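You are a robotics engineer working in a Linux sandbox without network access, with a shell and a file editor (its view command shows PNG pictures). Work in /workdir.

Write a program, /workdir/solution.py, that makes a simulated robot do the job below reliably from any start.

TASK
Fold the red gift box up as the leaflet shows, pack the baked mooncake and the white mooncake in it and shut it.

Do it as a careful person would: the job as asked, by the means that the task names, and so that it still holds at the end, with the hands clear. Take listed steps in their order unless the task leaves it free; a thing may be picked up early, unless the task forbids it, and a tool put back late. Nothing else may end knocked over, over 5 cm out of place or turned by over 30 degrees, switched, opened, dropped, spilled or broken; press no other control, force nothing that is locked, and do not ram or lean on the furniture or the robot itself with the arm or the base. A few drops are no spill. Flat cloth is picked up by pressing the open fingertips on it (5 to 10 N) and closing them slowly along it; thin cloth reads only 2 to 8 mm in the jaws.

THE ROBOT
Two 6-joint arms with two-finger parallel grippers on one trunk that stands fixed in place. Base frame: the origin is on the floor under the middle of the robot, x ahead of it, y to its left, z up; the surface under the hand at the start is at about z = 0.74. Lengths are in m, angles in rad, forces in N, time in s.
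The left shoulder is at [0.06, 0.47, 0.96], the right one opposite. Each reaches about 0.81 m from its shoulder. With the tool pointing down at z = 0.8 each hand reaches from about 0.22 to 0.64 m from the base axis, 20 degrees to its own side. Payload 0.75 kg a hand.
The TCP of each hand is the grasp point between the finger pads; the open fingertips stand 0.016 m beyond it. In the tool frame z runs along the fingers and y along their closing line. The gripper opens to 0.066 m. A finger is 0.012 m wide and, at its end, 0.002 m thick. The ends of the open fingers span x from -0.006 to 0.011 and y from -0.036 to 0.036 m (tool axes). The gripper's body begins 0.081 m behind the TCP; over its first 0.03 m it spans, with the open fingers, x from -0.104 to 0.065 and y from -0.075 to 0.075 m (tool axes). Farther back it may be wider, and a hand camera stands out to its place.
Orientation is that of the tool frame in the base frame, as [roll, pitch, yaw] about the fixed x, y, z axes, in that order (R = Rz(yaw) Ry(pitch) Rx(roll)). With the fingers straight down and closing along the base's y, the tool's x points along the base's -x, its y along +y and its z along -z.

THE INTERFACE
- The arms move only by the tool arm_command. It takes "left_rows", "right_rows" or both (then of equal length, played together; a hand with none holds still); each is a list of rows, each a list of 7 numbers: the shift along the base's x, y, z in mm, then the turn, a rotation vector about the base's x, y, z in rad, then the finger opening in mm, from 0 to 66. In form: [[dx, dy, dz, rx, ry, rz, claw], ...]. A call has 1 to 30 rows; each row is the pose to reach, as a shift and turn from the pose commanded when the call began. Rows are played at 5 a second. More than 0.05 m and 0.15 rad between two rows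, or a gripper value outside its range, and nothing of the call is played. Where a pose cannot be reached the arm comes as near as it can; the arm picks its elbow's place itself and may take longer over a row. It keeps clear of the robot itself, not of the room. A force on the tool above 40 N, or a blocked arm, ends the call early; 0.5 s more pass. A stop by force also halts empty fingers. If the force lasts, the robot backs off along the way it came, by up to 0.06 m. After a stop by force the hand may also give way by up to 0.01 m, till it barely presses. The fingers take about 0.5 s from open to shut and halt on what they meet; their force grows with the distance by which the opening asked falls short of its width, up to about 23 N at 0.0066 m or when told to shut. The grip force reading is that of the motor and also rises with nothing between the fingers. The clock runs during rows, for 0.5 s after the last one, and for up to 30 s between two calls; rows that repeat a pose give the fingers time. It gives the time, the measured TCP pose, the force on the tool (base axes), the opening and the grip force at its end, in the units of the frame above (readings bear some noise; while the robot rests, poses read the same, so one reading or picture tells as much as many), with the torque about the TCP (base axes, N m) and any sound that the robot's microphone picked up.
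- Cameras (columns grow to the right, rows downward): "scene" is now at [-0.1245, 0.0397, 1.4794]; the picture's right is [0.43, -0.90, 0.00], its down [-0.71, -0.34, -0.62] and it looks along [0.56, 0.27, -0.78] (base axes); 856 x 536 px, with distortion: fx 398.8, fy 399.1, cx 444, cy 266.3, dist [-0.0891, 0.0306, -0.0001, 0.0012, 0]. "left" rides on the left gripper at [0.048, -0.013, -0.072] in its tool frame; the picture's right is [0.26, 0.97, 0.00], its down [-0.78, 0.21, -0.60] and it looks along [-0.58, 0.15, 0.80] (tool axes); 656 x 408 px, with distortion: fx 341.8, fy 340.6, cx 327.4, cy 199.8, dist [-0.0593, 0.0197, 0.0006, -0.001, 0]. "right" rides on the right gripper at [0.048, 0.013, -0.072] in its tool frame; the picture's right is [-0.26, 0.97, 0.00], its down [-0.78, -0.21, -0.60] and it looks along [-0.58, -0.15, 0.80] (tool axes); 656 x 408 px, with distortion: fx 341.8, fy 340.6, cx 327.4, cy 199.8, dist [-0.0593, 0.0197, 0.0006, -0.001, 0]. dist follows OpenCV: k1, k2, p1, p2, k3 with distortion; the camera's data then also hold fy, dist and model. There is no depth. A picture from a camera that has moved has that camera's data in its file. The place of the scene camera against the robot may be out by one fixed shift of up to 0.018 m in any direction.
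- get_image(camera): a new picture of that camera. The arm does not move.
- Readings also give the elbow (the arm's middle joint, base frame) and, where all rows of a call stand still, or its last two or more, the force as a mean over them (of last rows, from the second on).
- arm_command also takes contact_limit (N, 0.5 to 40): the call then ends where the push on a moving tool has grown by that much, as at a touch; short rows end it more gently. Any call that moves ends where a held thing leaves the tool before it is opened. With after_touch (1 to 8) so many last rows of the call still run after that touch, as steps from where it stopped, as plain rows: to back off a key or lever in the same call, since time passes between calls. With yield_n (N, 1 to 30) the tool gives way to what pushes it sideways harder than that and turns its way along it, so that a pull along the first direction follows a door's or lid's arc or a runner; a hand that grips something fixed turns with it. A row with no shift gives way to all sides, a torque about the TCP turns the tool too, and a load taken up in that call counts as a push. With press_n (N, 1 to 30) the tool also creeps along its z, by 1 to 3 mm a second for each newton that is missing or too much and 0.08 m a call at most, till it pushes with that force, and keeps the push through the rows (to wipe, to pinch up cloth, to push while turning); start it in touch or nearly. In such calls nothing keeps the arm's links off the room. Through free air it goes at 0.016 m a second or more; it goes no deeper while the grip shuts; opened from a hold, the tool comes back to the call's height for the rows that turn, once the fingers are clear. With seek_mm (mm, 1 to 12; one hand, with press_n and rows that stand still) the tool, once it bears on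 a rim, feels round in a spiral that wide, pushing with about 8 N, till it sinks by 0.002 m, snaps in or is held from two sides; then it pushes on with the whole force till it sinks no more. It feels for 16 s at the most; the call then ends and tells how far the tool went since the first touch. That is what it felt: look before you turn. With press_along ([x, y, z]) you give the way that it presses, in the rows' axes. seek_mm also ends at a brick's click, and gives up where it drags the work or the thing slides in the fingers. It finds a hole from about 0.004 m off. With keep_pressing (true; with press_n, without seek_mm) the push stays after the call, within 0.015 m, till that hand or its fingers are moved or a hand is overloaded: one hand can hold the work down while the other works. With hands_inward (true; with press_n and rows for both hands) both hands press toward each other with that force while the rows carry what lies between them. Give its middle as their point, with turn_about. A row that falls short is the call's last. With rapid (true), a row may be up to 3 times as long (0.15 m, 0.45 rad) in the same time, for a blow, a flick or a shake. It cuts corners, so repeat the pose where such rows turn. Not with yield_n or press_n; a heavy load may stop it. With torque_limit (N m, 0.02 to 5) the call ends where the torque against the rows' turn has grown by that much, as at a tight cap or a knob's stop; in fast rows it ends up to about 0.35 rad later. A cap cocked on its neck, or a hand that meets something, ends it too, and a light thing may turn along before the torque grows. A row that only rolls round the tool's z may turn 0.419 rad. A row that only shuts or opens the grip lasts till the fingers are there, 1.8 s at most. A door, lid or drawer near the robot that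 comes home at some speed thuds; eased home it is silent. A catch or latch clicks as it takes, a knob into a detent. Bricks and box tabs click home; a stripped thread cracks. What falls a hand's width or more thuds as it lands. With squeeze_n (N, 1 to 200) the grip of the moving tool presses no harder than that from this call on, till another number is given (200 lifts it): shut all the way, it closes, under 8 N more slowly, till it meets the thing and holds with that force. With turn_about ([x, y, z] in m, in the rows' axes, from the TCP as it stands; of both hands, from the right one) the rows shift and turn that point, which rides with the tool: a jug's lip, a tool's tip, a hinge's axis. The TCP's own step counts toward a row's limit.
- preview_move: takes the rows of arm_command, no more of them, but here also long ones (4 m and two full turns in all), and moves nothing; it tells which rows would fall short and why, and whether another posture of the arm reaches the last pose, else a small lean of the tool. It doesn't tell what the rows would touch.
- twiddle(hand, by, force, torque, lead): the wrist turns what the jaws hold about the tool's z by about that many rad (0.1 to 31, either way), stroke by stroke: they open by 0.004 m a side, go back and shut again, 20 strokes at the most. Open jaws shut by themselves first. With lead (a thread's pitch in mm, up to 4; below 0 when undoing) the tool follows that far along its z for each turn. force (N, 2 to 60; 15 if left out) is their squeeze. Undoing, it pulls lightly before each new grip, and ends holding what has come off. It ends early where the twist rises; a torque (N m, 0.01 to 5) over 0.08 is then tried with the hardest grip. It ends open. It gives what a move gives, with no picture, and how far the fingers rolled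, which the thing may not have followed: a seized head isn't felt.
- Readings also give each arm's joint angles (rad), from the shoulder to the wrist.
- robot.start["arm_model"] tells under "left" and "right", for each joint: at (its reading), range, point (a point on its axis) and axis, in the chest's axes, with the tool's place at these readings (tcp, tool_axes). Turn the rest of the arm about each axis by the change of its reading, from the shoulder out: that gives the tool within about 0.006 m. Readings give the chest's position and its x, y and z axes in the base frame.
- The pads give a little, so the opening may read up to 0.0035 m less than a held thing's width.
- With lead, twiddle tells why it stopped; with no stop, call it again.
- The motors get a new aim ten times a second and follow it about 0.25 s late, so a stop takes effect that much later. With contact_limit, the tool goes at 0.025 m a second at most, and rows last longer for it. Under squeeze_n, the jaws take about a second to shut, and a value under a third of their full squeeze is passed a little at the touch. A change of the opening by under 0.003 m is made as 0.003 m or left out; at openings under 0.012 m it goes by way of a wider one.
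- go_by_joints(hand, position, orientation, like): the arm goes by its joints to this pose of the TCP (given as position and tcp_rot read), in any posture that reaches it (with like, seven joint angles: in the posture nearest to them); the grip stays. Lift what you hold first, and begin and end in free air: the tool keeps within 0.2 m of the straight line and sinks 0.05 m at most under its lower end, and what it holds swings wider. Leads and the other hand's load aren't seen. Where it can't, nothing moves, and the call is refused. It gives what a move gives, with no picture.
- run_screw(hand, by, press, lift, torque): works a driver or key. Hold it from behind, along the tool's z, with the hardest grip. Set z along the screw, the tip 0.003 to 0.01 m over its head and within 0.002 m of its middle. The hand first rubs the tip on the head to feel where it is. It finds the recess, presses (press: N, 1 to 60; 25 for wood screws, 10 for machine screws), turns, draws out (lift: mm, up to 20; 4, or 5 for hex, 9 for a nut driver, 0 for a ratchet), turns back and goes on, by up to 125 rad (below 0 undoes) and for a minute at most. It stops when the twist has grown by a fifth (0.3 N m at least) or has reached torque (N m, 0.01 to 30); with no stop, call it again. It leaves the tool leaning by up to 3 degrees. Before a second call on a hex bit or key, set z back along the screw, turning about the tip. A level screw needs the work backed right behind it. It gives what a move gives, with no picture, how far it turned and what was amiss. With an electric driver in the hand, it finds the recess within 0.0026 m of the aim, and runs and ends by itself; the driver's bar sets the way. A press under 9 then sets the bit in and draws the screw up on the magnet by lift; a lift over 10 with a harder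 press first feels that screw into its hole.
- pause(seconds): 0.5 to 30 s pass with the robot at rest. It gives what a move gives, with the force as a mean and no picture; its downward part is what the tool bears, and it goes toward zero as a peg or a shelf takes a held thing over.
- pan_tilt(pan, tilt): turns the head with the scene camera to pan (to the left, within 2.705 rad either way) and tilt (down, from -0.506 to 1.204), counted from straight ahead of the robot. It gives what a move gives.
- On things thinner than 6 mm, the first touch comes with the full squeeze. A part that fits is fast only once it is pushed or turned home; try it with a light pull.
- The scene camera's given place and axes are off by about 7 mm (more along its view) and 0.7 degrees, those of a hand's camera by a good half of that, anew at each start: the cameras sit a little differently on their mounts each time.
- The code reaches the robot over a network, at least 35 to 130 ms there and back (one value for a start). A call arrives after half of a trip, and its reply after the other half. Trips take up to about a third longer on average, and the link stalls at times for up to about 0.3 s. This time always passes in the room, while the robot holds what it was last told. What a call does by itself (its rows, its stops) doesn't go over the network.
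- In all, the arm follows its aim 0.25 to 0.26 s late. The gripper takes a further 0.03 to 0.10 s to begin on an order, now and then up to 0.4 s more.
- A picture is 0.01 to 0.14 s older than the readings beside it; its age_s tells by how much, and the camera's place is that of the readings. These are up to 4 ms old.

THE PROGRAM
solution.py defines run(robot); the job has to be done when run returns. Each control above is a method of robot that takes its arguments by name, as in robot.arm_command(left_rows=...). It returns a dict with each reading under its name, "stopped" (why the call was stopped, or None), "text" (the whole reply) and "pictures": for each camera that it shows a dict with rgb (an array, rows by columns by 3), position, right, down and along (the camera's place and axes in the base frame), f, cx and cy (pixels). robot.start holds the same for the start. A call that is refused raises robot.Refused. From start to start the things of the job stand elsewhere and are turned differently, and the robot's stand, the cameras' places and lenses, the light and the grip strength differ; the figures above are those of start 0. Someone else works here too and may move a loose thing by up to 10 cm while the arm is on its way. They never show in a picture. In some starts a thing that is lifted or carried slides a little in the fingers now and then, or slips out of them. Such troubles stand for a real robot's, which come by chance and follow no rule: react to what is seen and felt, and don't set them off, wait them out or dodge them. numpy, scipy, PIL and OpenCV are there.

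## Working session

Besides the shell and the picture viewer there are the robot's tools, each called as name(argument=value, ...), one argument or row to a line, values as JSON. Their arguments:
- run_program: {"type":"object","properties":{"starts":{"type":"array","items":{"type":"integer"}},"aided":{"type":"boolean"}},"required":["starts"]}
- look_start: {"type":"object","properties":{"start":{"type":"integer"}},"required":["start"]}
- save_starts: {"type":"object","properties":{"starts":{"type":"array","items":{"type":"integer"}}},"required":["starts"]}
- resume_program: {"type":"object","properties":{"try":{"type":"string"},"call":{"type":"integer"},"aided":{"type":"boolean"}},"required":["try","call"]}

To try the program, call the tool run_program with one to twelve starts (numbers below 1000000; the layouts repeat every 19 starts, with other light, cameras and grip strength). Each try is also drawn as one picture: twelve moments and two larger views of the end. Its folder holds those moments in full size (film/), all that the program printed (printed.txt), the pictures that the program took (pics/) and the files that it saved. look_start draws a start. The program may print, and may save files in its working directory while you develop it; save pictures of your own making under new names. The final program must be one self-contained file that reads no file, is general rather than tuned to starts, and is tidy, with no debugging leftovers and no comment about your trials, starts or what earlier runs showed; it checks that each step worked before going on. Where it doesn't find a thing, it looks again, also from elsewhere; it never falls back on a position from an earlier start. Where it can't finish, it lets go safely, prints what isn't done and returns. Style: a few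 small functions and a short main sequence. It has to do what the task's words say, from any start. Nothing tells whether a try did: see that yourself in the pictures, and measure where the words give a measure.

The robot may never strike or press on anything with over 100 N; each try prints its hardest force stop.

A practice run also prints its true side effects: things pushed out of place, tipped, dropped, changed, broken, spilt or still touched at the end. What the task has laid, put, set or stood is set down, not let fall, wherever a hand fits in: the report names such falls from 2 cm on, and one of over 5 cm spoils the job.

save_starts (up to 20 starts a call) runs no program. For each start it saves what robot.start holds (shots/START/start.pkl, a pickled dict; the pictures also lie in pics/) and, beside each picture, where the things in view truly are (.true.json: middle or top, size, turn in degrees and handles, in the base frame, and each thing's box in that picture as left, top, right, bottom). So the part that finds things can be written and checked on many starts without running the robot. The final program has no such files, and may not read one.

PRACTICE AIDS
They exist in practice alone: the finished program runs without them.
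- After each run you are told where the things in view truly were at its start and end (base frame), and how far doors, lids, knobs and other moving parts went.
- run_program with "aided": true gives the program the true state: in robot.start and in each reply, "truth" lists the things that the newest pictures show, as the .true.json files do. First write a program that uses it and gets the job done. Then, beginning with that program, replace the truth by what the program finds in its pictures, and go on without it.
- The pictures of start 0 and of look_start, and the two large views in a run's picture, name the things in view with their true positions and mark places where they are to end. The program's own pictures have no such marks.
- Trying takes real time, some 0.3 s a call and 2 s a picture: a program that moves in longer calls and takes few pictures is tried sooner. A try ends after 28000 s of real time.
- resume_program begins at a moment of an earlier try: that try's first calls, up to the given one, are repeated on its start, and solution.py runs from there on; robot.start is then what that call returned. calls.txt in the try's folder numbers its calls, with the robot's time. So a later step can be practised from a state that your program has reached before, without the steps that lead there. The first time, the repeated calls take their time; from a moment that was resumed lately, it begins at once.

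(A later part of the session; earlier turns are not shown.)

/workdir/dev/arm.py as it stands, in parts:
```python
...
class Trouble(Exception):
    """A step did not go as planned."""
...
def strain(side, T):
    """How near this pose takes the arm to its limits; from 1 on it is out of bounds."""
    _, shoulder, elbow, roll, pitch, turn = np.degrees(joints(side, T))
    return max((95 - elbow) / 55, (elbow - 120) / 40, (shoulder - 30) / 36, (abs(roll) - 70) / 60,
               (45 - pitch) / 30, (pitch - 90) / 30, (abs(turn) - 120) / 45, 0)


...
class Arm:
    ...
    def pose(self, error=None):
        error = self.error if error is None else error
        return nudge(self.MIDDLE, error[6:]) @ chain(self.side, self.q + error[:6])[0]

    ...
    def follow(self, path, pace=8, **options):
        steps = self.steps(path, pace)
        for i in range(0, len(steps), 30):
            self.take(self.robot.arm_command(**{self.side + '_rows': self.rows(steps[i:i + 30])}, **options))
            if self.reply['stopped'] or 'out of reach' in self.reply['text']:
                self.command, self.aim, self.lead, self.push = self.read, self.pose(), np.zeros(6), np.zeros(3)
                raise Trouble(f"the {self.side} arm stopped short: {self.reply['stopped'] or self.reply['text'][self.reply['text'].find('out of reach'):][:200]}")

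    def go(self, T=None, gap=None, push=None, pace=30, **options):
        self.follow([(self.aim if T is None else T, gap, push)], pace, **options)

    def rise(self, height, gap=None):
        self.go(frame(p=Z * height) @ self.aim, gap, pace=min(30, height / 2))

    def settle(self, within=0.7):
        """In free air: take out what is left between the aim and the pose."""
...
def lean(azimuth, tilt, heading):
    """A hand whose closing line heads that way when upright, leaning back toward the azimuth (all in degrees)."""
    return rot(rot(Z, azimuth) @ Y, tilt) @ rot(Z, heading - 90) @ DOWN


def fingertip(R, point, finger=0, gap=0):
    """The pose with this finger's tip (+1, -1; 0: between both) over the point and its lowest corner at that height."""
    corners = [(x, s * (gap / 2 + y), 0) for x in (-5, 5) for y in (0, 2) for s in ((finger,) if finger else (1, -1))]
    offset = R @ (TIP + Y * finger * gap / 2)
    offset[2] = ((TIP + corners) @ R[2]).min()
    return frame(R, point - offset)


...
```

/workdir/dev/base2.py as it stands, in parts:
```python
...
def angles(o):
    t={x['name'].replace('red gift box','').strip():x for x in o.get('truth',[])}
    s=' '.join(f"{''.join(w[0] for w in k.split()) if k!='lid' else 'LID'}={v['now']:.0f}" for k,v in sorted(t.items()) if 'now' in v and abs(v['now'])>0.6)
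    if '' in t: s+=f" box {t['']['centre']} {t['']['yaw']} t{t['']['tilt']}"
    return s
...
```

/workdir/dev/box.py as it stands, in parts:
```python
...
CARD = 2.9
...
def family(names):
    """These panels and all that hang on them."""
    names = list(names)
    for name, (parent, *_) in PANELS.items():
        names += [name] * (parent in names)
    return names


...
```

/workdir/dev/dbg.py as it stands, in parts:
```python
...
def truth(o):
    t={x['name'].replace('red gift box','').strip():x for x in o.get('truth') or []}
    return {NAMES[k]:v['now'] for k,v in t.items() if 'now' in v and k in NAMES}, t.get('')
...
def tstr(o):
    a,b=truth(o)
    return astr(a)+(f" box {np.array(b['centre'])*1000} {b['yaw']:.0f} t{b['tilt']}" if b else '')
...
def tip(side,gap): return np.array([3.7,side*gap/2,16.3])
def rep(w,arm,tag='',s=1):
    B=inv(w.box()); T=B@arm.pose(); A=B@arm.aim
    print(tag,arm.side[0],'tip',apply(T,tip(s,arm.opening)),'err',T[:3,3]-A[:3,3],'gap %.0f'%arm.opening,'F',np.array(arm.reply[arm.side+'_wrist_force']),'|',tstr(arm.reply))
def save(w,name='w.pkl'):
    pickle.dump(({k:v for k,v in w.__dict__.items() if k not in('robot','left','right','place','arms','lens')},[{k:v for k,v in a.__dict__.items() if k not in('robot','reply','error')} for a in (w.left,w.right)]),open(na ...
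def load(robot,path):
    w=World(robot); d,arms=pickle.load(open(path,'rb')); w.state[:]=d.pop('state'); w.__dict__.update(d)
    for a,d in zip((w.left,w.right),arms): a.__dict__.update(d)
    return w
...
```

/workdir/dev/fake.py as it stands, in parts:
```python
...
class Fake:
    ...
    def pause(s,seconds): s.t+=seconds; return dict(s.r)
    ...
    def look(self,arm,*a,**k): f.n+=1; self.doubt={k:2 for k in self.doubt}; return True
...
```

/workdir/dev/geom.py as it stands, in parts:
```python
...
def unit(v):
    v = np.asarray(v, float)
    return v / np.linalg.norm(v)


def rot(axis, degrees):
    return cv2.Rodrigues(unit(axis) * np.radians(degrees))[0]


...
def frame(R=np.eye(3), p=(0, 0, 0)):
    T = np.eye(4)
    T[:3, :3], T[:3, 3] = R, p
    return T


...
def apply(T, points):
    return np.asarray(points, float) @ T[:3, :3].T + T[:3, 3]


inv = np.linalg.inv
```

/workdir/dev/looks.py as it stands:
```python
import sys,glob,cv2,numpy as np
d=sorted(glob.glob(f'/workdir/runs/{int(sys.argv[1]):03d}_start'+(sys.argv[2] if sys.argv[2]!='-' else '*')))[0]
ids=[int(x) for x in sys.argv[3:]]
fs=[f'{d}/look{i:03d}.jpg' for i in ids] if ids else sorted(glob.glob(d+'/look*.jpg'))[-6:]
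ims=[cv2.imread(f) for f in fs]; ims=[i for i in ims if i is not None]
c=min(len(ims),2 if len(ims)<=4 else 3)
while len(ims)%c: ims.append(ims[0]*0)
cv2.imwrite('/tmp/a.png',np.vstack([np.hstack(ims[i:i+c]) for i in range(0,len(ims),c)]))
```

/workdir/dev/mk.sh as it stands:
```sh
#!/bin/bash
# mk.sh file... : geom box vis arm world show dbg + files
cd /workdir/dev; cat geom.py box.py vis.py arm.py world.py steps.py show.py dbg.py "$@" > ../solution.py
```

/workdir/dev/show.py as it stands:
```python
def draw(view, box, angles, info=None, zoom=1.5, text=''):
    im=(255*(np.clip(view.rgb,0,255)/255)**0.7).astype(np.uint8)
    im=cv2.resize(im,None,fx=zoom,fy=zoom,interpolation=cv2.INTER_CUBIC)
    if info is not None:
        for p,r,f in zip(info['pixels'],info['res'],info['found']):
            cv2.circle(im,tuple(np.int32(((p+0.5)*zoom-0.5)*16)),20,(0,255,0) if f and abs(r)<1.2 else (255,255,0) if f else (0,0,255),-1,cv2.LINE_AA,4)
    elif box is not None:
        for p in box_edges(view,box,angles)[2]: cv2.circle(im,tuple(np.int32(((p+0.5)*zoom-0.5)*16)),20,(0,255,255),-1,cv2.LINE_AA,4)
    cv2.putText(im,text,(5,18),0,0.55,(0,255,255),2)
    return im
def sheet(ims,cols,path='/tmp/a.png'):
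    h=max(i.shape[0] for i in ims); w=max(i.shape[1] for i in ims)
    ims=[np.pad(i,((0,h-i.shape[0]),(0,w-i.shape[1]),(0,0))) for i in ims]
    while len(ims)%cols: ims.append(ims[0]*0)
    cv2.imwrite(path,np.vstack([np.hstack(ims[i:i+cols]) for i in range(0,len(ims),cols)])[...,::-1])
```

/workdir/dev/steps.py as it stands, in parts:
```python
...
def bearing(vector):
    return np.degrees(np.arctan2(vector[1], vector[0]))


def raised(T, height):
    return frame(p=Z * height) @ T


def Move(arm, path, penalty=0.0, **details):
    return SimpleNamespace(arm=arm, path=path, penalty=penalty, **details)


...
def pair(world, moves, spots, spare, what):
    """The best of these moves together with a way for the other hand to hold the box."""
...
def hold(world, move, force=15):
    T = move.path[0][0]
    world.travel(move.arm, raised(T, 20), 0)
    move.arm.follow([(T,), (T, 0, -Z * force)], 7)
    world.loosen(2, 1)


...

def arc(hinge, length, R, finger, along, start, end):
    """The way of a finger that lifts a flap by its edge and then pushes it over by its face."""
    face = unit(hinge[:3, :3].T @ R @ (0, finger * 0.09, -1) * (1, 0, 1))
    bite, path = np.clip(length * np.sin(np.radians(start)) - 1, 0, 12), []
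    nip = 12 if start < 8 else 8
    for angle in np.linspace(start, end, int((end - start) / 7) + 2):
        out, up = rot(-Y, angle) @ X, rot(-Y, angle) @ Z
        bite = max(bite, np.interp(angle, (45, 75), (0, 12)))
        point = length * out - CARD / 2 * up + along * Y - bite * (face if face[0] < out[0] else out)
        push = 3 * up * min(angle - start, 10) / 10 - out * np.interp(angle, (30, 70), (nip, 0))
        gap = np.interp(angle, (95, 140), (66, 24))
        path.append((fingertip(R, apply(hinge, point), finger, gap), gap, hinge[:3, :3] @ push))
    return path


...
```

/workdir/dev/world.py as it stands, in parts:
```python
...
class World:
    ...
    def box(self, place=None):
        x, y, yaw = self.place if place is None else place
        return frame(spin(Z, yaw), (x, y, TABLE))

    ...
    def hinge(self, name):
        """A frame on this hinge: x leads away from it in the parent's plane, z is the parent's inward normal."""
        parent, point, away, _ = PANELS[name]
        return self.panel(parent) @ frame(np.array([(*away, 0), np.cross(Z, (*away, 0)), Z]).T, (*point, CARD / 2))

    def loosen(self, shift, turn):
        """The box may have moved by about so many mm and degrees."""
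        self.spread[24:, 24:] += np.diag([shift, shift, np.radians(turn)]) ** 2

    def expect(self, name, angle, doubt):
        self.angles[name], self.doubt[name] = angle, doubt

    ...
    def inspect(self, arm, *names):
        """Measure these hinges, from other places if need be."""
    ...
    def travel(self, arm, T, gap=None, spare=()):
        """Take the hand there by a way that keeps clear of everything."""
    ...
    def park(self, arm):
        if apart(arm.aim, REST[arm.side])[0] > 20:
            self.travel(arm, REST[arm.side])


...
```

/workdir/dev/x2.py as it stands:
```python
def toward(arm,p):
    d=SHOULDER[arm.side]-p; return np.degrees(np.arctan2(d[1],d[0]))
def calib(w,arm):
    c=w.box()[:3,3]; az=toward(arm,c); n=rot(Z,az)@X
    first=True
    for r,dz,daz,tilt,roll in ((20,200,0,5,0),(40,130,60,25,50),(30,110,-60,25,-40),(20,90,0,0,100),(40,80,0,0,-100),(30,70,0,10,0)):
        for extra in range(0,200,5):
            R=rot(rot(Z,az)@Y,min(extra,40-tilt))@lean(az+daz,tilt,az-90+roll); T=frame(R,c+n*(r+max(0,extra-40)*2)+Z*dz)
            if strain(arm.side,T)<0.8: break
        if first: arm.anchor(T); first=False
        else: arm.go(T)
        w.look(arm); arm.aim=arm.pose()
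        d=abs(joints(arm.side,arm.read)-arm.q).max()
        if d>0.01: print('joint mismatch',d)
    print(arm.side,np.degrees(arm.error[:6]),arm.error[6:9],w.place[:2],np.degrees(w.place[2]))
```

resume_program(
  try="040_start16",
  call=245,
  aided=true,
)

```text
start 16: the program ran to its end; ended at 343 s after 108 calls; force stops 0; side effects: gift box is still touched; picture: runs/043_start16/film.png
truly, at the start (base frame, m): red gift box middle [0.441, 0.205, 0.741], turned -12.0 degrees; baked mooncake middle [0.414, -0.09, 0.755], turned -27.0 degrees; red gift box inside top [0.441, 0.207, 0.743], turned -12.0 degrees; white mooncake middle [0.461, -0.22, 0.755], turned -89.0 degrees; red gift box left front ear middle [0.32, 0.152, 0.741], turned to -0.0 degrees (shut 90.0, open 0.0); red gift box left side middle [0.336, 0.228, 0.741], turned to -0.0 degrees (shut 90.0, open 0.0); red gift box front wall middle [0.425, 0.13, 0.741], turned to -0.0 degrees (shut 90.0, open 0.0); red gift box wall top middle [0.419, 0.102, 0.741], turned to -0.0 degrees (shut 90.0, open 0.0); red gift box inner wall middle [0.413, 0.074, 0.741], turned to -0.0 degrees (shut 90.0, open 0.0); red gift box left back ear middle [0.353, 0.303, 0.741], turned to 0.0 degrees (shut 90.0, open 0.0); red gift box back wall middle [0.457, 0.281, 0.741], turned to -0.0 degrees (shut 90.0, open 0.0); red gift box left lid wing middle [0.381, 0.373, 0.741], turned to 0.0 degrees (shut 90.0, open 0.0); red gift box right front ear middle [0.529, 0.107, 0.741], turned to -0.0 degrees (shut 90.0, open 0.0); red gift box right side middle [0.546, 0.183, 0.741], turned to -0.0 degrees (shut 90.0, open 0.0); red gift box lid middle [0.473, 0.351, 0.741], turned to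 -0.0 degrees (shut 90.0, open 0.0); red gift box right back ear middle [0.562, 0.258, 0.741], turned to 0.0 degrees (shut 90.0, open 0.0)
truly, at the end (base frame, m): red gift box middle [0.414, 0.13, 0.742], turned -3.0 degrees; baked mooncake middle [0.414, -0.09, 0.755], turned -27.0 degrees; red gift box inside top [0.414, 0.132, 0.743], turned -3.0 degrees; white mooncake middle [0.461, -0.22, 0.755], turned -89.0 degrees; red gift box left side middle [0.307, 0.136, 0.742], turned to 1.1 degrees (shut 90.0, open 0.0); red gift box front wall middle [0.41, 0.053, 0.742], turned to 0.8 degrees (shut 90.0, open 0.0); red gift box wall top middle [0.409, 0.024, 0.742], turned to 0.0 degrees (shut 90.0, open 0.0); red gift box left back ear middle [0.311, 0.212, 0.742], turned to 0.2 degrees (shut 90.0, open 0.0); red gift box inner wall middle [0.407, -0.004, 0.742], turned to 0.0 degrees (shut 90.0, open 0.0); red gift box left front ear middle [0.303, 0.058, 0.742], turned to 0.4 degrees (shut 90.0, open 0.0); red gift box right front ear middle [0.517, 0.048, 0.742], turned to 0.8 degrees (shut 90.0, open 0.0); red gift box right side middle [0.521, 0.125, 0.742], turned to 0.2 degrees (shut 90.0, open 0.0); red gift box back wall middle [0.418, 0.208, 0.742], turned to -0.2 degrees (shut 90.0, open 0.0); red gift box left lid wing middle [0.327, 0.287, 0.742], turned to 0.1 degrees (shut 90.0, open 0.0); red gift box right back ear middle [0.524, 0.202, 0.742], turned to 0.2 degrees (shut 90.0, open 0.0); red gift box lid middle [0.421, 0.28, 0.742], turned to 0.0 degrees (shut 90.0, open 0.0)
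truly, parts that move: red gift box left front ear turns from 90 (shut) to 0 (open) degrees: -0 at the start, -0 to 0.4 on the way, 0.4 at the end; red gift box left side turns from 90 (shut) to 0 (open) degrees: -0 at the start, -0.1 to 10 on the way, 1.1 at the end; red gift box front wall turns from 90 (shut) to 0 (open) degrees: -0 at the start, -0 to 0.9 on the way, 0.8 at the end; red gift box wall top turns from 90 (shut) to 0 (open) degrees: -0 at the start, -0 to -0 on the way, 0 at the end; red gift box inner wall turns from 90 (shut) to 0 (open) degrees: -0 at the start, -0 to -0 on the way, 0 at the end; red gift box left back ear turns from 90 (shut) to 0 (open) degrees: 0 at the start, 0 to 0.2 on the way, 0.2 at the end; red gift box back wall turns from 90 (shut) to 0 (open) degrees: -0 at the start, -0.2 to 0.4 on the way, -0.2 at the end; red gift box left lid wing turns from 90 (shut) to 0 (open) degrees: 0 at the start, 0 to 0.1 on the way, 0.1 at the end
  plan slide the box | l cost 0.15 tilt 15 az -170 cam 10
  plan slide the box | l cost 0.15 tilt 15 az 86 cam -94
saved 241.9
66 0 3.5 3.2 [ 1.2 -0.8  1.3] | 66 3 2.5 2.3 [-0.3  0.5  4.3] | 66 6 2.5 2.2 [0.7 0.6 6.5] | 66 10 2.3 2.1 [-0.3  0.7  8.2] | 66 15 2.2 2.0 [ 3.9 -3.3 13.3] | 
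look 4 l n 52 share 0.60 step [-0.9 -0.4 -0.1] [ 0.  -0.1 -0. ] 
0 0 2.7 2.7 [-0.4 -0.4  3.2] | 0 3 2.0 2.0 [ 1.8 -2.5  7.7] | 0 6 2.0 2.0 [ 1.1 -0.7  6. ] | 0 10 2.1 2.1 [-3.   2.   9.9] | 0 15 1.9 1.9 [ 2.4 -2.7 15. ] | 
66 0 6.3 5.4 [-0.6  0.7  2.6] | 66 3 4.1 3.6 [-0.3  0.1  1.1] | 66 6 2.2 2.1 [-2.   1.3  1.5] | 66 10 2.0 1.9 [0.9 0.2 8.3] | 66 15 2.0 1.9 [ 0.  -1.1 10.9] | 
side- 0 -1 12 2
   nip tip 49.2 -9.0 -0.1|0.1 F [ 8.6 -4.9  1.5]
   2 tip 49.1 -9.6 0.3|0.6 F [ 5.4 -1.8 -4.2]
   5 tip 48.0 -9.4 1.9|2.4 F [ 3.5  1.2 -4.1]
   8 tip 48.0 -9.5 4.2|4.8 F [ 2.1  0.1 -5.2]
   11 tip 47.7 -9.4 7.1|8.1 F [ 2.5  0.5 -4.9]
   14 tip 47.1 -8.5 9.4|10.0 F [ 3.5  2.2 -5.5]
side- 0 -1 12 4
   nip tip 49.2 -8.5 -2.7|-0.1 F [ 8.7 -3.9  4.1]
   2 tip 48.6 -8.8 -2.2|0.1 F [ 3.   0.7 -4.3]
   5 tip 48.8 -9.2 -0.7|2.0 F [ 2.1  1.2 -5.5]
   8 tip 49.0 -9.4 2.1|4.9 F [ 3.5  0.6 -5.9]
   11 tip 48.5 -9.6 4.1|7.1 F [ 3.2 -0.6 -6.2]
   14 tip 48.2 -9.4 6.6|9.6 F [ 2.1  1.6 -6.4]
side- 0 -1 12 7
   nip tip 52.4 -9.3 -3.3|0.2 F [ 15.2 -10.3  20.1]
   2 tip 46.2 -7.4 -2.3|0.2 F [ 5.7 -2.5  0.2]
   5 tip 46.0 -7.4 -2.2|0.2 F [ 5.  -1.6 -1.1]
   8 tip 46.5 -7.3 -1.9|0.5 F [ 3.6 -0.6 -3.1]
   11 tip 46.3 -7.5 -0.7|2.0 F [ 3.8  0.  -4.2]
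   14 tip 45.7 -7.9 2.0|4.6 F [ 2.8  1.7 -5.8]
side- 0 -1 8 10
   nip tip 53.1 -8.6 -3.2|0.8 F [ 15.9 -11.7  26.1]
   2 tip 49.0 -6.0 -2.7|0.8 F [ 2.5 -0.4  1. ]
   5 tip 46.5 -6.5 -2.6|0.6 F [ 3.8 -1.7 -0.4]
   8 tip 46.2 -6.7 -1.9|1.4 F [ 4.4 -1.7 -1.8]
   11 tip 46.6 -6.6 -1.1|2.0 F [ 4.3 -0.7 -3.4]
   14 tip 46.4 -7.5 -0.7|2.1 F [ 1.3  1.3 -4.3]
```

```bash
cd /workdir; head -8 runs/043_start16/printed.txt; ls runs/043_start16/pics
```

```text
  plan slide the box | l cost 0.15 tilt 15 az -170 cam 10
  plan slide the box | l cost 0.15 tilt 15 az 86 cam -94
saved 241.9
66 0 3.5 3.2 [ 1.2 -0.8  1.3] | 66 3 2.5 2.3 [-0.3  0.5  4.3] | 66 6 2.5 2.2 [0.7 0.6 6.5] | 66 10 2.3 2.1 [-0.3  0.7  8.2] | 66 15 2.2 2.0 [ 3.9 -3.3 13.3] | 
look 4 l n 52 share 0.60 step [-0.9 -0.4 -0.1] [ 0.  -0.1 -0. ] 
0 0 2.7 2.7 [-0.4 -0.4  3.2] | 0 3 2.0 2.0 [ 1.8 -2.5  7.7] | 0 6 2.0 2.0 [ 1.1 -0.7  6. ] | 0 10 2.1 2.1 [-3.   2.   9.9] | 0 15 1.9 1.9 [ 2.4 -2.7 15. ] | 
66 0 6.3 5.4 [-0.6  0.7  2.6] | 66 3 4.1 3.6 [-0.3  0.1  1.1] | 66 6 2.2 2.1 [-2.   1.3  1.5] | 66 10 2.0 1.9 [0.9 0.2 8.3] | 66 15 2.0 1.9 [ 0.  -1.1 10.9] | 
side- 0 -1 12 2
287_left.json
287_left.png
295_left.json
295_left.png
297_left.json
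297_left.png
307_left.json
307_left.png
317_left.json
317_left.png
334_left.json
334_left.png
350_left.json
350_left.png
358_left.json
358_left.png
367_left.json
367_left.png
383_left.json
383_left.png
```

```bash
cd /workdir/dev; grep " 241.9 s" ../runs/043_start16/calls.txt; grep -B2 -A2 " 241.9 s" ../runs/043_start16/calls.txt | tr '\n' ';'; cat > e25.py <<'E'
def run(robot):
    w=load(robot,'/workdir/runs/043_start16/w.pkl'); a=w.left; b=w.right
    w.park(a)
    L=50.5
    hold(w,Move(b,[(fingertip(lean(-92,35,-2),apply(w.box(),(0,-38,CARD))),0)]),20)
    slow=(0,0.7,1.5,1.5,2.5,4,6,8,10,12,14); med=(1.5,3.5,6,9,12,14); fast=(4,9,14)
    for rnd in range(2):
     for name,al,sl,Ns in (('side-',-10,0,(12,17)),('side+',10,-20,(8,12))):
      first=True
      for N,ths in product(Ns,(slow,med,fast)):
        t=8
        H=w.hinge(name); out,side=H[:3,0],H[:3,1]
        s=min((1,-1),key=lambda s:strain('left',fingertip(rot(side,t)@rot(out,sl)@lean(0,0,bearing(s*out)),H[:3,3])))
        R=rot(side,t)@rot(out,sl)@lean(0,0,bearing(s*out))
        def P(th,dr=0,dz=0):
            o,u=rot(-Y,th)@X,rot(-Y,th)@Z
            return fingertip(R,apply(w.hinge(name),(L+dr)*o-CARD/2*u+al*Y+Z*(dz-1)),s,66)
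        if first: w.travel(a,P(0,8,35),66); first=False
        else: a.go(P(0,8,35))
        w.loosen(2,1); w.look(a)
        a.go(P(0,5,4),pace=15); a.settle()
        def st():
            T=inv(w.hinge(name))@a.pose(); p=apply(T,tip(s,66))
            return ' (%.1f %.1f|%.1f F %.0f %.0f)'%(p[0],p[2]+1.45,truth(a.reply)[0].get(name,-9),*(H[:3,:3].T@a.reply['left_wrist_force'])[::2])
        a.follow([(P(0,4),66,-Z*3),(P(0),66,-Z*3-out*2),(P(0),66,-Z*3-out*N*0.6)],4); line=st()
        a.follow([(P(th),66,-out*N*np.interp(th,(0,1.5),(0.8,1))+Z*np.interp(th,(0,8),(-1.5,2))) for th in ths],40); line+=st()
        print(name,N,len(ths),line)
        a.go(P(5,10,3),pace=10)
E
./mk.sh x2.py e25.py; python3 fake.py | tail -1
```

```text
257 241.9 s arm_command
255 239.7 s arm_command;256 240.7 s arm_command;257 241.9 s arm_command;258 242.0 s get_image;259 248.4 s arm_command;sim 237.6000000000002 calls 198 cpu 2.737743616104126
```

resume_program(
  try="043_start16",
  call=258,
  aided=true,
)

```text
start 16: the program ran to its end; ended at 506 s after 217 calls; force stops 0; side effects: gift box is still touched; picture: runs/044_start16/film.png
truly, at the start (base frame, m): red gift box middle [0.441, 0.205, 0.741], turned -12.0 degrees; baked mooncake middle [0.414, -0.09, 0.755], turned -27.0 degrees; red gift box inside top [0.441, 0.207, 0.743], turned -12.0 degrees; white mooncake middle [0.461, -0.22, 0.755], turned -89.0 degrees; red gift box left front ear middle [0.32, 0.152, 0.741], turned to -0.0 degrees (shut 90.0, open 0.0); red gift box left side middle [0.336, 0.228, 0.741], turned to -0.0 degrees (shut 90.0, open 0.0); red gift box front wall middle [0.425, 0.13, 0.741], turned to -0.0 degrees (shut 90.0, open 0.0); red gift box wall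 top middle [0.419, 0.102, 0.741], turned to -0.0 degrees (shut 90.0, open 0.0); red gift box inner wall middle [0.413, 0.074, 0.741], turned to -0.0 degrees (shut 90.0, open 0.0); red gift box left back ear middle [0.353, 0.303, 0.741], turned to 0.0 degrees (shut 90.0, open 0.0); red gift box back wall middle [0.457, 0.281, 0.741], turned to -0.0 degrees (shut 90.0, open 0.0); red gift box left lid wing middle [0.381, 0.373, 0.741], turned to 0.0 degrees (shut 90.0, open 0.0); red gift box right front ear middle [0.529, 0.107, 0.741], turned to -0.0 degrees (shut 90.0, open 0.0); red gift box right side middle [0.546, 0.183, 0.741], turned to -0.0 degrees (shut 90.0, open 0.0); red gift box lid middle [0.473, 0.351, 0.741], turned to -0.0 degrees (shut 90.0, open 0.0); red gift box right back ear middle [0.562, 0.258, 0.741], turned to 0.0 degrees (shut 90.0, open 0.0)
truly, at the end (base frame, m): red gift box middle [0.396, 0.131, 0.741], turned 7.0 degrees; baked mooncake middle [0.414, -0.09, 0.755], turned -27.0 degrees; red gift box inside top [0.395, 0.132, 0.743], turned 7.0 degrees; white mooncake middle [0.461, -0.22, 0.755], turned -89.0 degrees; red gift box front wall middle [0.405, 0.054, 0.742], turned to 0.2 degrees (shut 90.0, open 0.0); red gift box right side middle [0.502, 0.143, 0.741], turned to 0.0 degrees (shut 90.0, open 0.0); red gift box wall top middle [0.408, 0.025, 0.742], turned to -0.0 degrees (shut 90.0, open 0.0); red gift box right back ear middle [0.493, 0.219, 0.742], turned to 0.1 degrees (shut 90.0, open 0.0); red gift box inner wall middle [0.411, -0.003, 0.742], turned to -0.0 degrees (shut 90.0, open 0.0); red gift box right front ear middle [0.511, 0.066, 0.742], turned to 0.2 degrees (shut 90.0, open 0.0); red gift box left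 front ear middle [0.298, 0.041, 0.742], turned to 0.1 degrees (shut 90.0, open 0.0); red gift box left side middle [0.289, 0.118, 0.742], turned to 0.0 degrees (shut 90.0, open 0.0); red gift box back wall middle [0.386, 0.207, 0.741], turned to -0.0 degrees (shut 90.0, open 0.0); red gift box right lid wing middle [0.472, 0.292, 0.742], turned to 0.1 degrees (shut 90.0, open 0.0); red gift box left back ear middle [0.28, 0.194, 0.742], turned to 0.2 degrees (shut 90.0, open 0.0); red gift box lid middle [0.378, 0.279, 0.741], turned to -0.0 degrees (shut 90.0, open 0.0)
truly, parts that move: red gift box left front ear turns from 90 (shut) to 0 (open) degrees: -0 at the start, -0 to 0.2 on the way, 0.1 at the end; red gift box left side turns from 90 (shut) to 0 (open) degrees: -0 at the start, -0 to 14.1 on the way, 0 at the end; red gift box front wall turns from 90 (shut) to 0 (open) degrees: -0 at the start, -0 to 0.2 on the way, 0.2 at the end; red gift box wall top turns from 90 (shut) to 0 (open) degrees: -0 at the start, -0 to -0 on the way, -0 at the end; red gift box inner wall turns from 90 (shut) to 0 (open) degrees: -0 at the start, -0 to -0 on the way, -0 at the end; red gift box left back ear turns from 90 (shut) to 0 (open) degrees: 0 at the start, 0 to 0.2 on the way, 0.2 at the end; red gift box back wall turns from 90 (shut) to 0 (open) degrees: -0 at the start, -0.1 to -0 on the way, -0 at the end; red gift box left lid wing turns from 90 (shut) to 0 (open) degrees: 0 at the start, 0 to 0.1 on the way, 0.1 at the end
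side- 12 11  (50.0 -0.8|0.0 F 6 2) (47.4 11.1|12.7 F 6 -6)
side- 12 6  (50.2 -1.8|0.2 F 6 3) (48.1 9.7|12.5 F 5 -6)
side- 12 3  (49.7 -1.9|0.2 F 6 1) (48.6 9.1|12.2 F 4 -7)
side- 17 11  (50.0 -1.6|-0.0 F 8 3) (45.7 10.4|13.5 F 6 -5)
side- 17 6  (49.5 -2.0|-0.0 F 7 3) (47.1 10.6|13.9 F 6 -5)
side- 17 3  (49.8 -1.8|0.3 F 7 0) (47.4 10.2|14.1 F 6 -5)
side+ 8 11  (52.8 1.9|0.2 F 10 -1) (47.8 7.8|7.0 F 12 -5)
side+ 8 6  (52.4 1.6|0.0 F 10 1) (47.1 6.2|5.3 F 11 -4)
side+ 8 3  (52.3 1.7|0.3 F 10 1) (47.8 7.6|6.6 F 11 -5)
side+ 12 11  (50.1 1.9|0.1 F 7 -0) (46.7 7.4|6.4 F 11 -5)
side+ 12 6  (52.3 2.1|0.1 F 9 1) (47.3 7.4|6.5 F 13 -4)
side+ 12 3  (51.7 1.6|0.1 F 10 0) (47.6 7.1|6.4 F 12 -4)
side- 12 11  (50.4 -1.5|0.1 F 4 2) (48.5 10.5|13.1 F 5 -6)
side- 12 6  (50.4 -1.2|0.3 F 6 2) (48.5 10.2|12.9 F 5 -6)
side- 12 3  (50.5 -1.0|-0.0 F 6 3) (48.7 10.0|12.2 F 6 -7)
side- 17 11  (49.9 -0.7|0.2 F 5 1) (47.1 11.7|13.8 F 6 -6)
side- 17 6  (49.8 -1.8|-0.0 F 5 3) (47.6 10.2|13.1 F 6 -5)
side- 17 3  (50.3 -1.5|-0.0 F 8 5) (47.9 10.3|13.3 F 5 -6)
side+ 8 11  (52.3 1.9|0.1 F 9 1) (47.8 8.5|7.7 F 12 -5)
side+ 8 6  (51.9 1.6|0.0 F 9 1) (48.6 8.3|7.3 F 12 -5)
side+ 8 3  (52.8 1.4|0.0 F 10 1) (48.1 8.0|7.0 F 10 -6)
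side+ 12 11  (50.8 1.7|0.0 F 8 0) (46.8 6.2|5.2 F 12 -5)
side+ 12 6  (51.1 1.7|0.4 F 9 0) (46.8 7.7|6.9 F 9 -5)
side+ 12 3  (51.6 1.8|0.0 F 6 0) (47.7 8.4|7.5 F 11 -6)
```

```bash
cd /workdir/dev; python3 - <<'E'
s=open('steps.py').read()
a=s.index("def arc(")
s=s[:a]+'''def on_flap(hinge, length, how, angle, gap=66, bite=0.0):
    """The pose with the finger at the lower edge of a flap at this angle, its tip reaching so far past that edge."""
    R, finger, along = how
    out, up = rot(-Y, angle) @ X, rot(-Y, angle) @ Z
    face = unit(hinge[:3, :3].T @ R @ (0, finger * 0.09, -1) * (1, 0, 1))
    point = length * out - CARD / 2 * up + along * Y - bite * (face if face[0] < out[0] else out)
    return fingertip(R, apply(hinge, point), finger, gap)


def arc(hinge, length, how, start, end):
    """The way of a finger that pushes a flap over by its face."""
    path = []
    for angle in np.linspace(start, end, int((end - start) / 7) + 2):
        bite = max(np.clip(length * np.sin(np.radians(start)) - 1, 0, 12), np.interp(angle, (45, 75), (0, 12)))
        push = rot(-Y, angle) @ (-np.interp(angle, (30, 70), (8, 0)), 0, 0.3 * min(angle - start, 10))
        gap = np.interp(angle, (95, 140), (66, 24))
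        path.append((on_flap(hinge, length, how, angle, gap, bite), gap, hinge[:3, :3] @ push))
    return path


def sweeps(world, name, length, alongs, end):
    hinge, moves = world.hinge(name), []
    out, side = hinge[:3, 0], hinge[:3, 1]
    for arm, along, tilt, slant, finger in product(world.arms, alongs, (8, 12), range(-40, 41, 10), (1, -1)):
        how = rot(side, tilt) @ rot(out, slant) @ lean(0, 0, bearing(finger * out)), finger, along
        if strain(arm.side, fingertip(how[0], hinge[:3, 3])) < 1.2:
            moves.append(Move(arm, arc(hinge, length, how, 0, end), tilt / 20 + abs(slant) / 150, how=how))
    return moves


def come_to_edge(arm, edge, out):
    arm.follow([(frame(p=12 * out + 20 * Z) @ edge, 66), (frame(p=5 * out + 3 * Z) @ edge,)], 20)
    arm.settle()


def prise(world, arm, name, length, how):
    """Nip the edge of a flat flap and lift it, slowly at first, till it no longer lies on the table."""
    hinge = raised(world.hinge(name), -1)
    out, edge = hinge[:3, 0], on_flap(hinge, length, how, 0)
    come_to_edge(arm, edge, out)
    arm.follow([(frame(p=4 * out) @ edge, 66, -3 * Z), (edge, 66, -3 * Z - 2 * out), (edge, 66, -3 * Z - 7 * out)], 4)
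    rep(world, arm, ' bite', how[1])
    lifts = np.degrees(np.r_[1.3, 3, 5.3, 8:0.78 * length:3.2] / length)
    arm.follow([(on_flap(hinge, length, how, angle), 66, hinge[:3, :3] @ rot(-Y, angle) @ (-12, 0, min(0.45 * i + i - 1, 3)))
                for i, angle in enumerate(lifts)], 40)
    rep(world, arm, ' end', how[1])
    arm.follow([(frame(p=5 * out) @ on_flap(hinge, length, how, 25),), (frame(p=12 * out) @ on_flap(hinge, length, how, 20),)], 8)
    arm.rise(55)
    world.expect(name, 17, 8)
    world.loosen(2, 1)


def sweep(world, arm, name, length, how, end, wait):
    """Push a lifted flap over to this angle, hold it there a while and let it come back."""
    hinge = world.hinge(name)
    path, out = arc(hinge, length, how, world.angles[name], end), hinge[:3, 0]
    come_to_edge(arm, path[0][0], out)
    arm.follow(path, 6)
    rep(world, arm, ' end', how[1])
    arm.robot.pause(seconds=wait)
    rest = 0.6 * (end - 9)
    back = arc(hinge, length, how, rest - 8, end)[::-1]
    arm.follow([(frame(p=out * 12 * i / len(back)) @ T, gap) for i, (T, gap, _) in enumerate(back)], 15)
    arm.rise(50, 66)
    world.expect(name, rest, 8)
    world.loosen(2, 1)


def crease(world, name, length, alongs, spots, end, enough, wait=8):
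    """Bend a flat flap far over, so that it stays up; the other hand holds the box."""
    move, holder = pair(world, sweeps(world, name, length, alongs, end), spots, family([name]), 'fold the ' + name)
    arm = move.arm
    world.park(arm)
    hold(world, holder, 18)
    world.travel(arm, frame(p=world.hinge(name)[:3, 0] * 15 + Z * 45) @ move.path[0][0], 66)
    world.inspect(arm)
    for _ in range(7):
        if world.angles[name] < 8:
            prise(world, arm, name, length, move.how)
        else:
            sweep(world, arm, name, length, move.how, end, wait)
        world.inspect(arm, name)
        print(name,'seen %.1f'%world.angles[name],tstr(arm.reply))
        if world.angles[name] > enough:
            holder.arm.rise(40)
            return
        world.travel(arm, frame(p=world.hinge(name)[:3, 0] * 15 + Z * 45) @ on_flap(world.hinge(name), length, move.how, world.angles[name]))
    raise Trouble(f'the {name} does not stay up')
'''
s=s.replace("min(0.45 * i + i - 1, 3)","min(i - 1, 3)")
open('steps.py','w').write(s)
E
cat > e24.py <<'E'
def run(robot):
    w=load(robot,'/workdir/runs/043_start16/w.pkl'); a=w.left; b=w.right
    try:
        for sign,mark,wait in ((-1,'-',15),(1,'+',4)):
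            crease(w,'side'+mark,50.5,(-20,0,20),[(0,-20),(0,-36),(0,-62)],141,62,wait)
    finally: save(w)
E
./mk.sh x2.py e24.py; python3 fake.py | cut -c1-150
```

```text
  plan fold the side- | l cost 0.17 tilt 8 az 179 cam 89 | r cost 0.90 tilt 30 az -73 cam 107
 bite l tip [-124.6    1.6   -4. ] err [ 7.4  1.7 -3.2] gap 66 F [0.  1.  0.2] | 
 end l tip [-107.6    0.1   37.8] err [12.1  0.6  5.1] gap 66 F [0.  1.  0.2] | 
side- seen 17.0 
 end l tip [-48.1   1.3  22.6] err [ 4.4  1.4 -4.4] gap 24 F [0.  1.  0.2] | 
side- seen 79.2 
  plan fold the side+ | l cost 0.55 tilt 21 az 68 cam -89 | r cost 0.63 tilt 30 az -148 cam 32
 bite l tip [122.   15.4  -2.7] err [-9.4 -4.1 -3.1] gap 66 F [0.  1.  0.2] | 
 end l tip [105.1  15.4  26.8] err [-14.2  -4.3  -7. ] gap 66 F [0.  1.  0.2] | 
side+ seen 17.0 
 end l tip [44.7 20.3 18.3] err [ -7.4   0.2 -10.1] gap 24 F [0.  1.  0.2] | 
side+ seen 79.2 
sim 102.80000000000003 calls 45 cpu 2.917017698287964
```

resume_program(
  try="043_start16",
  call=258,
  aided=true,
)

```text
start 16: the program crashed; ended at 418 s after 97 calls; force stops 0; side effects: gift box front is still touched; picture: runs/045_start16/film.png
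truly, at the start (base frame, m): red gift box middle [0.441, 0.205, 0.741], turned -12.0 degrees; baked mooncake middle [0.414, -0.09, 0.755], turned -27.0 degrees; red gift box inside top [0.441, 0.207, 0.743], turned -12.0 degrees; white mooncake middle [0.461, -0.22, 0.755], turned -89.0 degrees; red gift box left front ear middle [0.32, 0.152, 0.741], turned to -0.0 degrees (shut 90.0, open 0.0); red gift box left side middle [0.336, 0.228, 0.741], turned to -0.0 degrees (shut 90.0, open 0.0); red gift box front wall middle [0.425, 0.13, 0.741], turned to -0.0 degrees (shut 90.0, open 0.0); red gift box wall top middle [0.419, 0.102, 0.741], turned to -0.0 degrees (shut 90.0, open 0.0); red gift box inner wall middle [0.413, 0.074, 0.741], turned to -0.0 degrees (shut 90.0, open 0.0); red gift box left back ear middle [0.353, 0.303, 0.741], turned to 0.0 degrees (shut 90.0, open 0.0); red gift box back wall middle [0.457, 0.281, 0.741], turned to -0.0 degrees (shut 90.0, open 0.0); red gift box left lid wing middle [0.381, 0.373, 0.741], turned to 0.0 degrees (shut 90.0, open 0.0); red gift box right front ear middle [0.529, 0.107, 0.741], turned to -0.0 degrees (shut 90.0, open 0.0); red gift box right side middle [0.546, 0.183, 0.741], turned to -0.0 degrees (shut 90.0, open 0.0); red gift box lid middle [0.473, 0.351, 0.741], turned to -0.0 degrees (shut 90.0, open 0.0); red gift box right back ear middle [0.562, 0.258, 0.741], turned to 0.0 degrees (shut 90.0, open 0.0)
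truly, at the end (base frame, m): red gift box middle [0.384, 0.131, 0.741], turned 7.0 degrees; baked mooncake middle [0.414, -0.09, 0.755], turned -27.0 degrees; red gift box inside top [0.384, 0.133, 0.743], turned 7.0 degrees; red gift box front wall middle [0.394, 0.054, 0.741], turned to 0.0 degrees (shut 90.0, open 0.0); red gift box wall top middle [0.397, 0.026, 0.741], turned to 0.1 degrees (shut 90.0, open 0.0); red gift box inner wall middle [0.401, -0.003, 0.742], turned to -0.0 degrees (shut 90.0, open 0.0); red gift box right side middle [0.491, 0.144, 0.742], turned to 0.0 degrees (shut 90.0, open 0.0); red gift box left front ear middle [0.309, 0.044, 0.767], turned to -1.0 degrees (shut 90.0, open 0.0); red gift box right back ear middle [0.481, 0.22, 0.742], turned to 0.2 degrees (shut 90.0, open 0.0); red gift box left side middle [0.3, 0.12, 0.767], turned to 81.3 degrees (shut 90.0, open 0.0); red gift box right front ear middle [0.5, 0.067, 0.742], turned to 1.1 degrees (shut 90.0, open 0.0); red gift box right lid wing middle [0.459, 0.293, 0.742], turned to 0.1 degrees (shut 90.0, open 0.0); red gift box back wall middle [0.375, 0.208, 0.742], turned to -0.0 degrees (shut 90.0, open 0.0); red gift box left back ear middle [0.29, 0.197, 0.767], turned to -1.0 degrees (shut 90.0, open 0.0); red gift box lid middle [0.366, 0.279, 0.742], turned to -0.0 degrees (shut 90.0, open 0.0); red gift box lid flap middle [0.358, 0.346, 0.742], turned to 0.1 degrees (shut 90.0, open 0.0)
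truly, parts that move: red gift box left front ear turns from 90 (shut) to 0 (open) degrees: -0 at the start, -3.6 to 1.1 on the way, -1 at the end; red gift box left side turns from 90 (shut) to 0 (open) degrees: -0 at the start, -0 to 137.4 on the way, 81.3 at the end; red gift box front wall turns from 90 (shut) to 0 (open) degrees: -0 at the start, -0 to 2.1 on the way, 0 at the end; red gift box wall top turns from 90 (shut) to 0 (open) degrees: -0 at the start, -0 to 0.1 on the way, 0.1 at the end; red gift box inner wall turns from 90 (shut) to 0 (open) degrees: -0 at the start, -0 to -0 on the way, -0 at the end; red gift box left back ear turns from 90 (shut) to 0 (open) degrees: 0 at the start, -3.7 to 0.2 on the way, -1 at the end; red gift box back wall turns from 90 (shut) to 0 (open) degrees: -0 at the start, -0.2 to -0 on the way, -0 at the end; red gift box left lid wing turns from 90 (shut) to 0 (open) degrees: 0 at the start, 0 to 0.1 on the way, 0.1 at the end
  21.3   1.8] err [-0.5  1.3  0.9] gap 66 F [ 5.6 -1.6  0.5] | side-=81 box [396. 128. 742.] 0 t0
 end l tip [104.3  18.   21.2] err [-14.8  -1.8 -12.4] gap 66 F [ 9.1 -4.  -2.8] | side-=81 box [393. 129. 741.] 2 t0
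side+ seen 4.1 side-=81 box [393. 129. 741.] 2 t0
 bite l tip [132.6  21.5   2. ] err [0.4 1.5 0.8] gap 66 F [ 6.7 -1.3  2.1] | side-=81 box [393. 129. 741.] 2 t0
 end l tip [105.8  18.1  20.9] err [-13.4  -1.5 -12.7] gap 66 F [ 7.5 -4.1 -3. ] | side-=81 box [389. 130. 741.] 4 t0
side+ seen 4.1 side-=81 box [389. 130. 741.] 4 t0
 bite l tip [133.6  20.9   1.8] err [1.4 0.8 0.6] gap 66 F [ 8.7 -1.2  2.3] | side-=81 box [389. 130. 741.] 4 t0
 end l tip [105.   19.1  20.7] err [-14.2  -0.5 -13. ] gap 66 F [ 6.9 -4.8 -3.9] | side-=81 box [387. 130. 741.] 5 t0
look 8 l n 213 share 0.78 step [2.5 3.4 2.4] [ 0.3  0.4 -1.3] side+=7 side-=92
side+ seen 7.1 side-=81 box [387. 131. 741.] 5 t0
 bite l tip [133.3  20.4   2.1] err [1.1 0.4 0.9] gap 66 F [ 8.9 -2.3  1.2] | side-=81 box [387. 131. 741.] 5 t0
 end l tip [104.8  18.5  21.1] err [-14.4  -1.1 -12.6] gap 66 F [ 6.8 -3.2 -2.1] | side-=81 box [386. 131. 741.] 6 t0
side+ seen 5.6 side-=81 box [386. 131. 741.] 6 t0
 bite l tip [132.8  21.2   2.3] err [0.6 1.2 1.1] gap 66 F [ 5.8 -2.1 -0.5] | side-=81 box [386. 131. 742.] 6 t0
 end l tip [105.   19.   20.7] err [-14.2  -0.7 -13.1] gap 66 F [ 6.9 -2.4 -3.1] | side-=81 box [385. 131. 741.] 7 t0
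look 10 l n 209 share 0.79 step [1.8 1.6 1.3] [ 0.2  0.3 -0.8] side+=5 side-=92
side+ seen 5.4 side-=81 box [385. 131. 741.] 7 t0
 bite l tip [134.   21.1   2.2] err [1.8 1.  0.9] gap 66 F [ 9.1 -2.   0.8] | side-=81 box [385. 131. 742.] 7 t0
 end l tip [104.7  20.   20.9] err [-14.3   0.3 -12.7] gap 66 F [ 7.  -3.1 -4.4] | side-=81 box [384. 131. 741.] 7 t0
look 11 l n 219 share 0.80 step [0.9 1.  0.7] [ 0.1  0.2 -0.4] side+=5 side-=92
side+ seen 5.4 side-=81 box [384. 131. 741.] 7 t0
Traceback (most recent call last):
  File "solution.py", line 944, in run
    crease(w,'side'+mark,50.5,(-20,0,20),[(0,-20),(0,-36),(0,-62)],141,62,wait)
    ~~~~~~^^^^^^^^^^^^^^^^^^^^^^^^^^^^^^^^^^^^^^^^^^^^^^^^^^^^^^^^^^^^^^^^^^^^^
  File "solution.py", line 870, in crease
    raise Trouble(f'the {name} does not stay up')
<run_path>.Trouble: the side+ does not stay up
```

```bash
cd /workdir; head -14 runs/045_start16/printed.txt; python3 dev/looks.py 45 - 2 3 4 5 6 8
```

```text
  plan fold the side- | l cost 0.17 tilt 8 az 179 cam 89 | r cost 0.90 tilt 30 az -73 cam 107
 bite l tip [-130.8   -0.8   -0.9] err [ 1.2 -1.  -0.2] gap 66 F [-3.1  2.3  1.8] |  box [404. 129. 742.] -2 t0
 end l tip [-121.1    0.7   29.7] err [-0.9  0.3 -3.7] gap 66 F [-3.7  0.  -4.7] | fear+=2 front=2 side-=34 box [406. 129. 743.] -3 t2
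side- seen 13.5 side-=12 box [406. 129. 742.] -3 t0
 end l tip [-50.8  -2.7  30.6] err [ 1.4 -2.6  3.6] gap 24 F [-3.9  3.6  6. ] | side-=135 box [407. 129. 741.] -3 t0
look 3 l n 212 share 0.75 step [ 2.6 -0.2  0.8] [-0.1 -0.5  0.5] side-=93
side- seen 93.0 side-=82 box [407. 129. 742.] -3 t0
  plan fold the side+ | l cost 0.58 tilt 21 az 66 cam -90 | r cost 0.66 tilt 30 az -148 cam 32
 bite l tip [132.6  21.6   1.5] err [0.5 1.7 0.4] gap 66 F [ 8.5 -1.9  1.8] | side-=81 box [404. 125. 742.] -3 t0
 end l tip [104.8  15.   20.3] err [-14.4  -4.5 -13.3] gap 66 F [ 7.5 -4.  -3.2] | side-=81 box [396. 128. 742.] 0 t0
side+ seen 3.6 side-=81 box [396. 128. 742.] 0 t0
 bite l tip [131.5  21.3   1.8] err [-0.5  1.3  0.9] gap 66 F [ 5.6 -1.6  0.5] | side-=81 box [396. 128. 742.] 0 t0
 end l tip [104.3  18.   21.2] err [-14.8  -1.8 -12.4] gap 66 F [ 9.1 -4.  -2.8] | side-=81 box [393. 129. 741.] 2 t0
side+ seen 4.1 side-=81 box [393. 129. 741.] 2 t0
```

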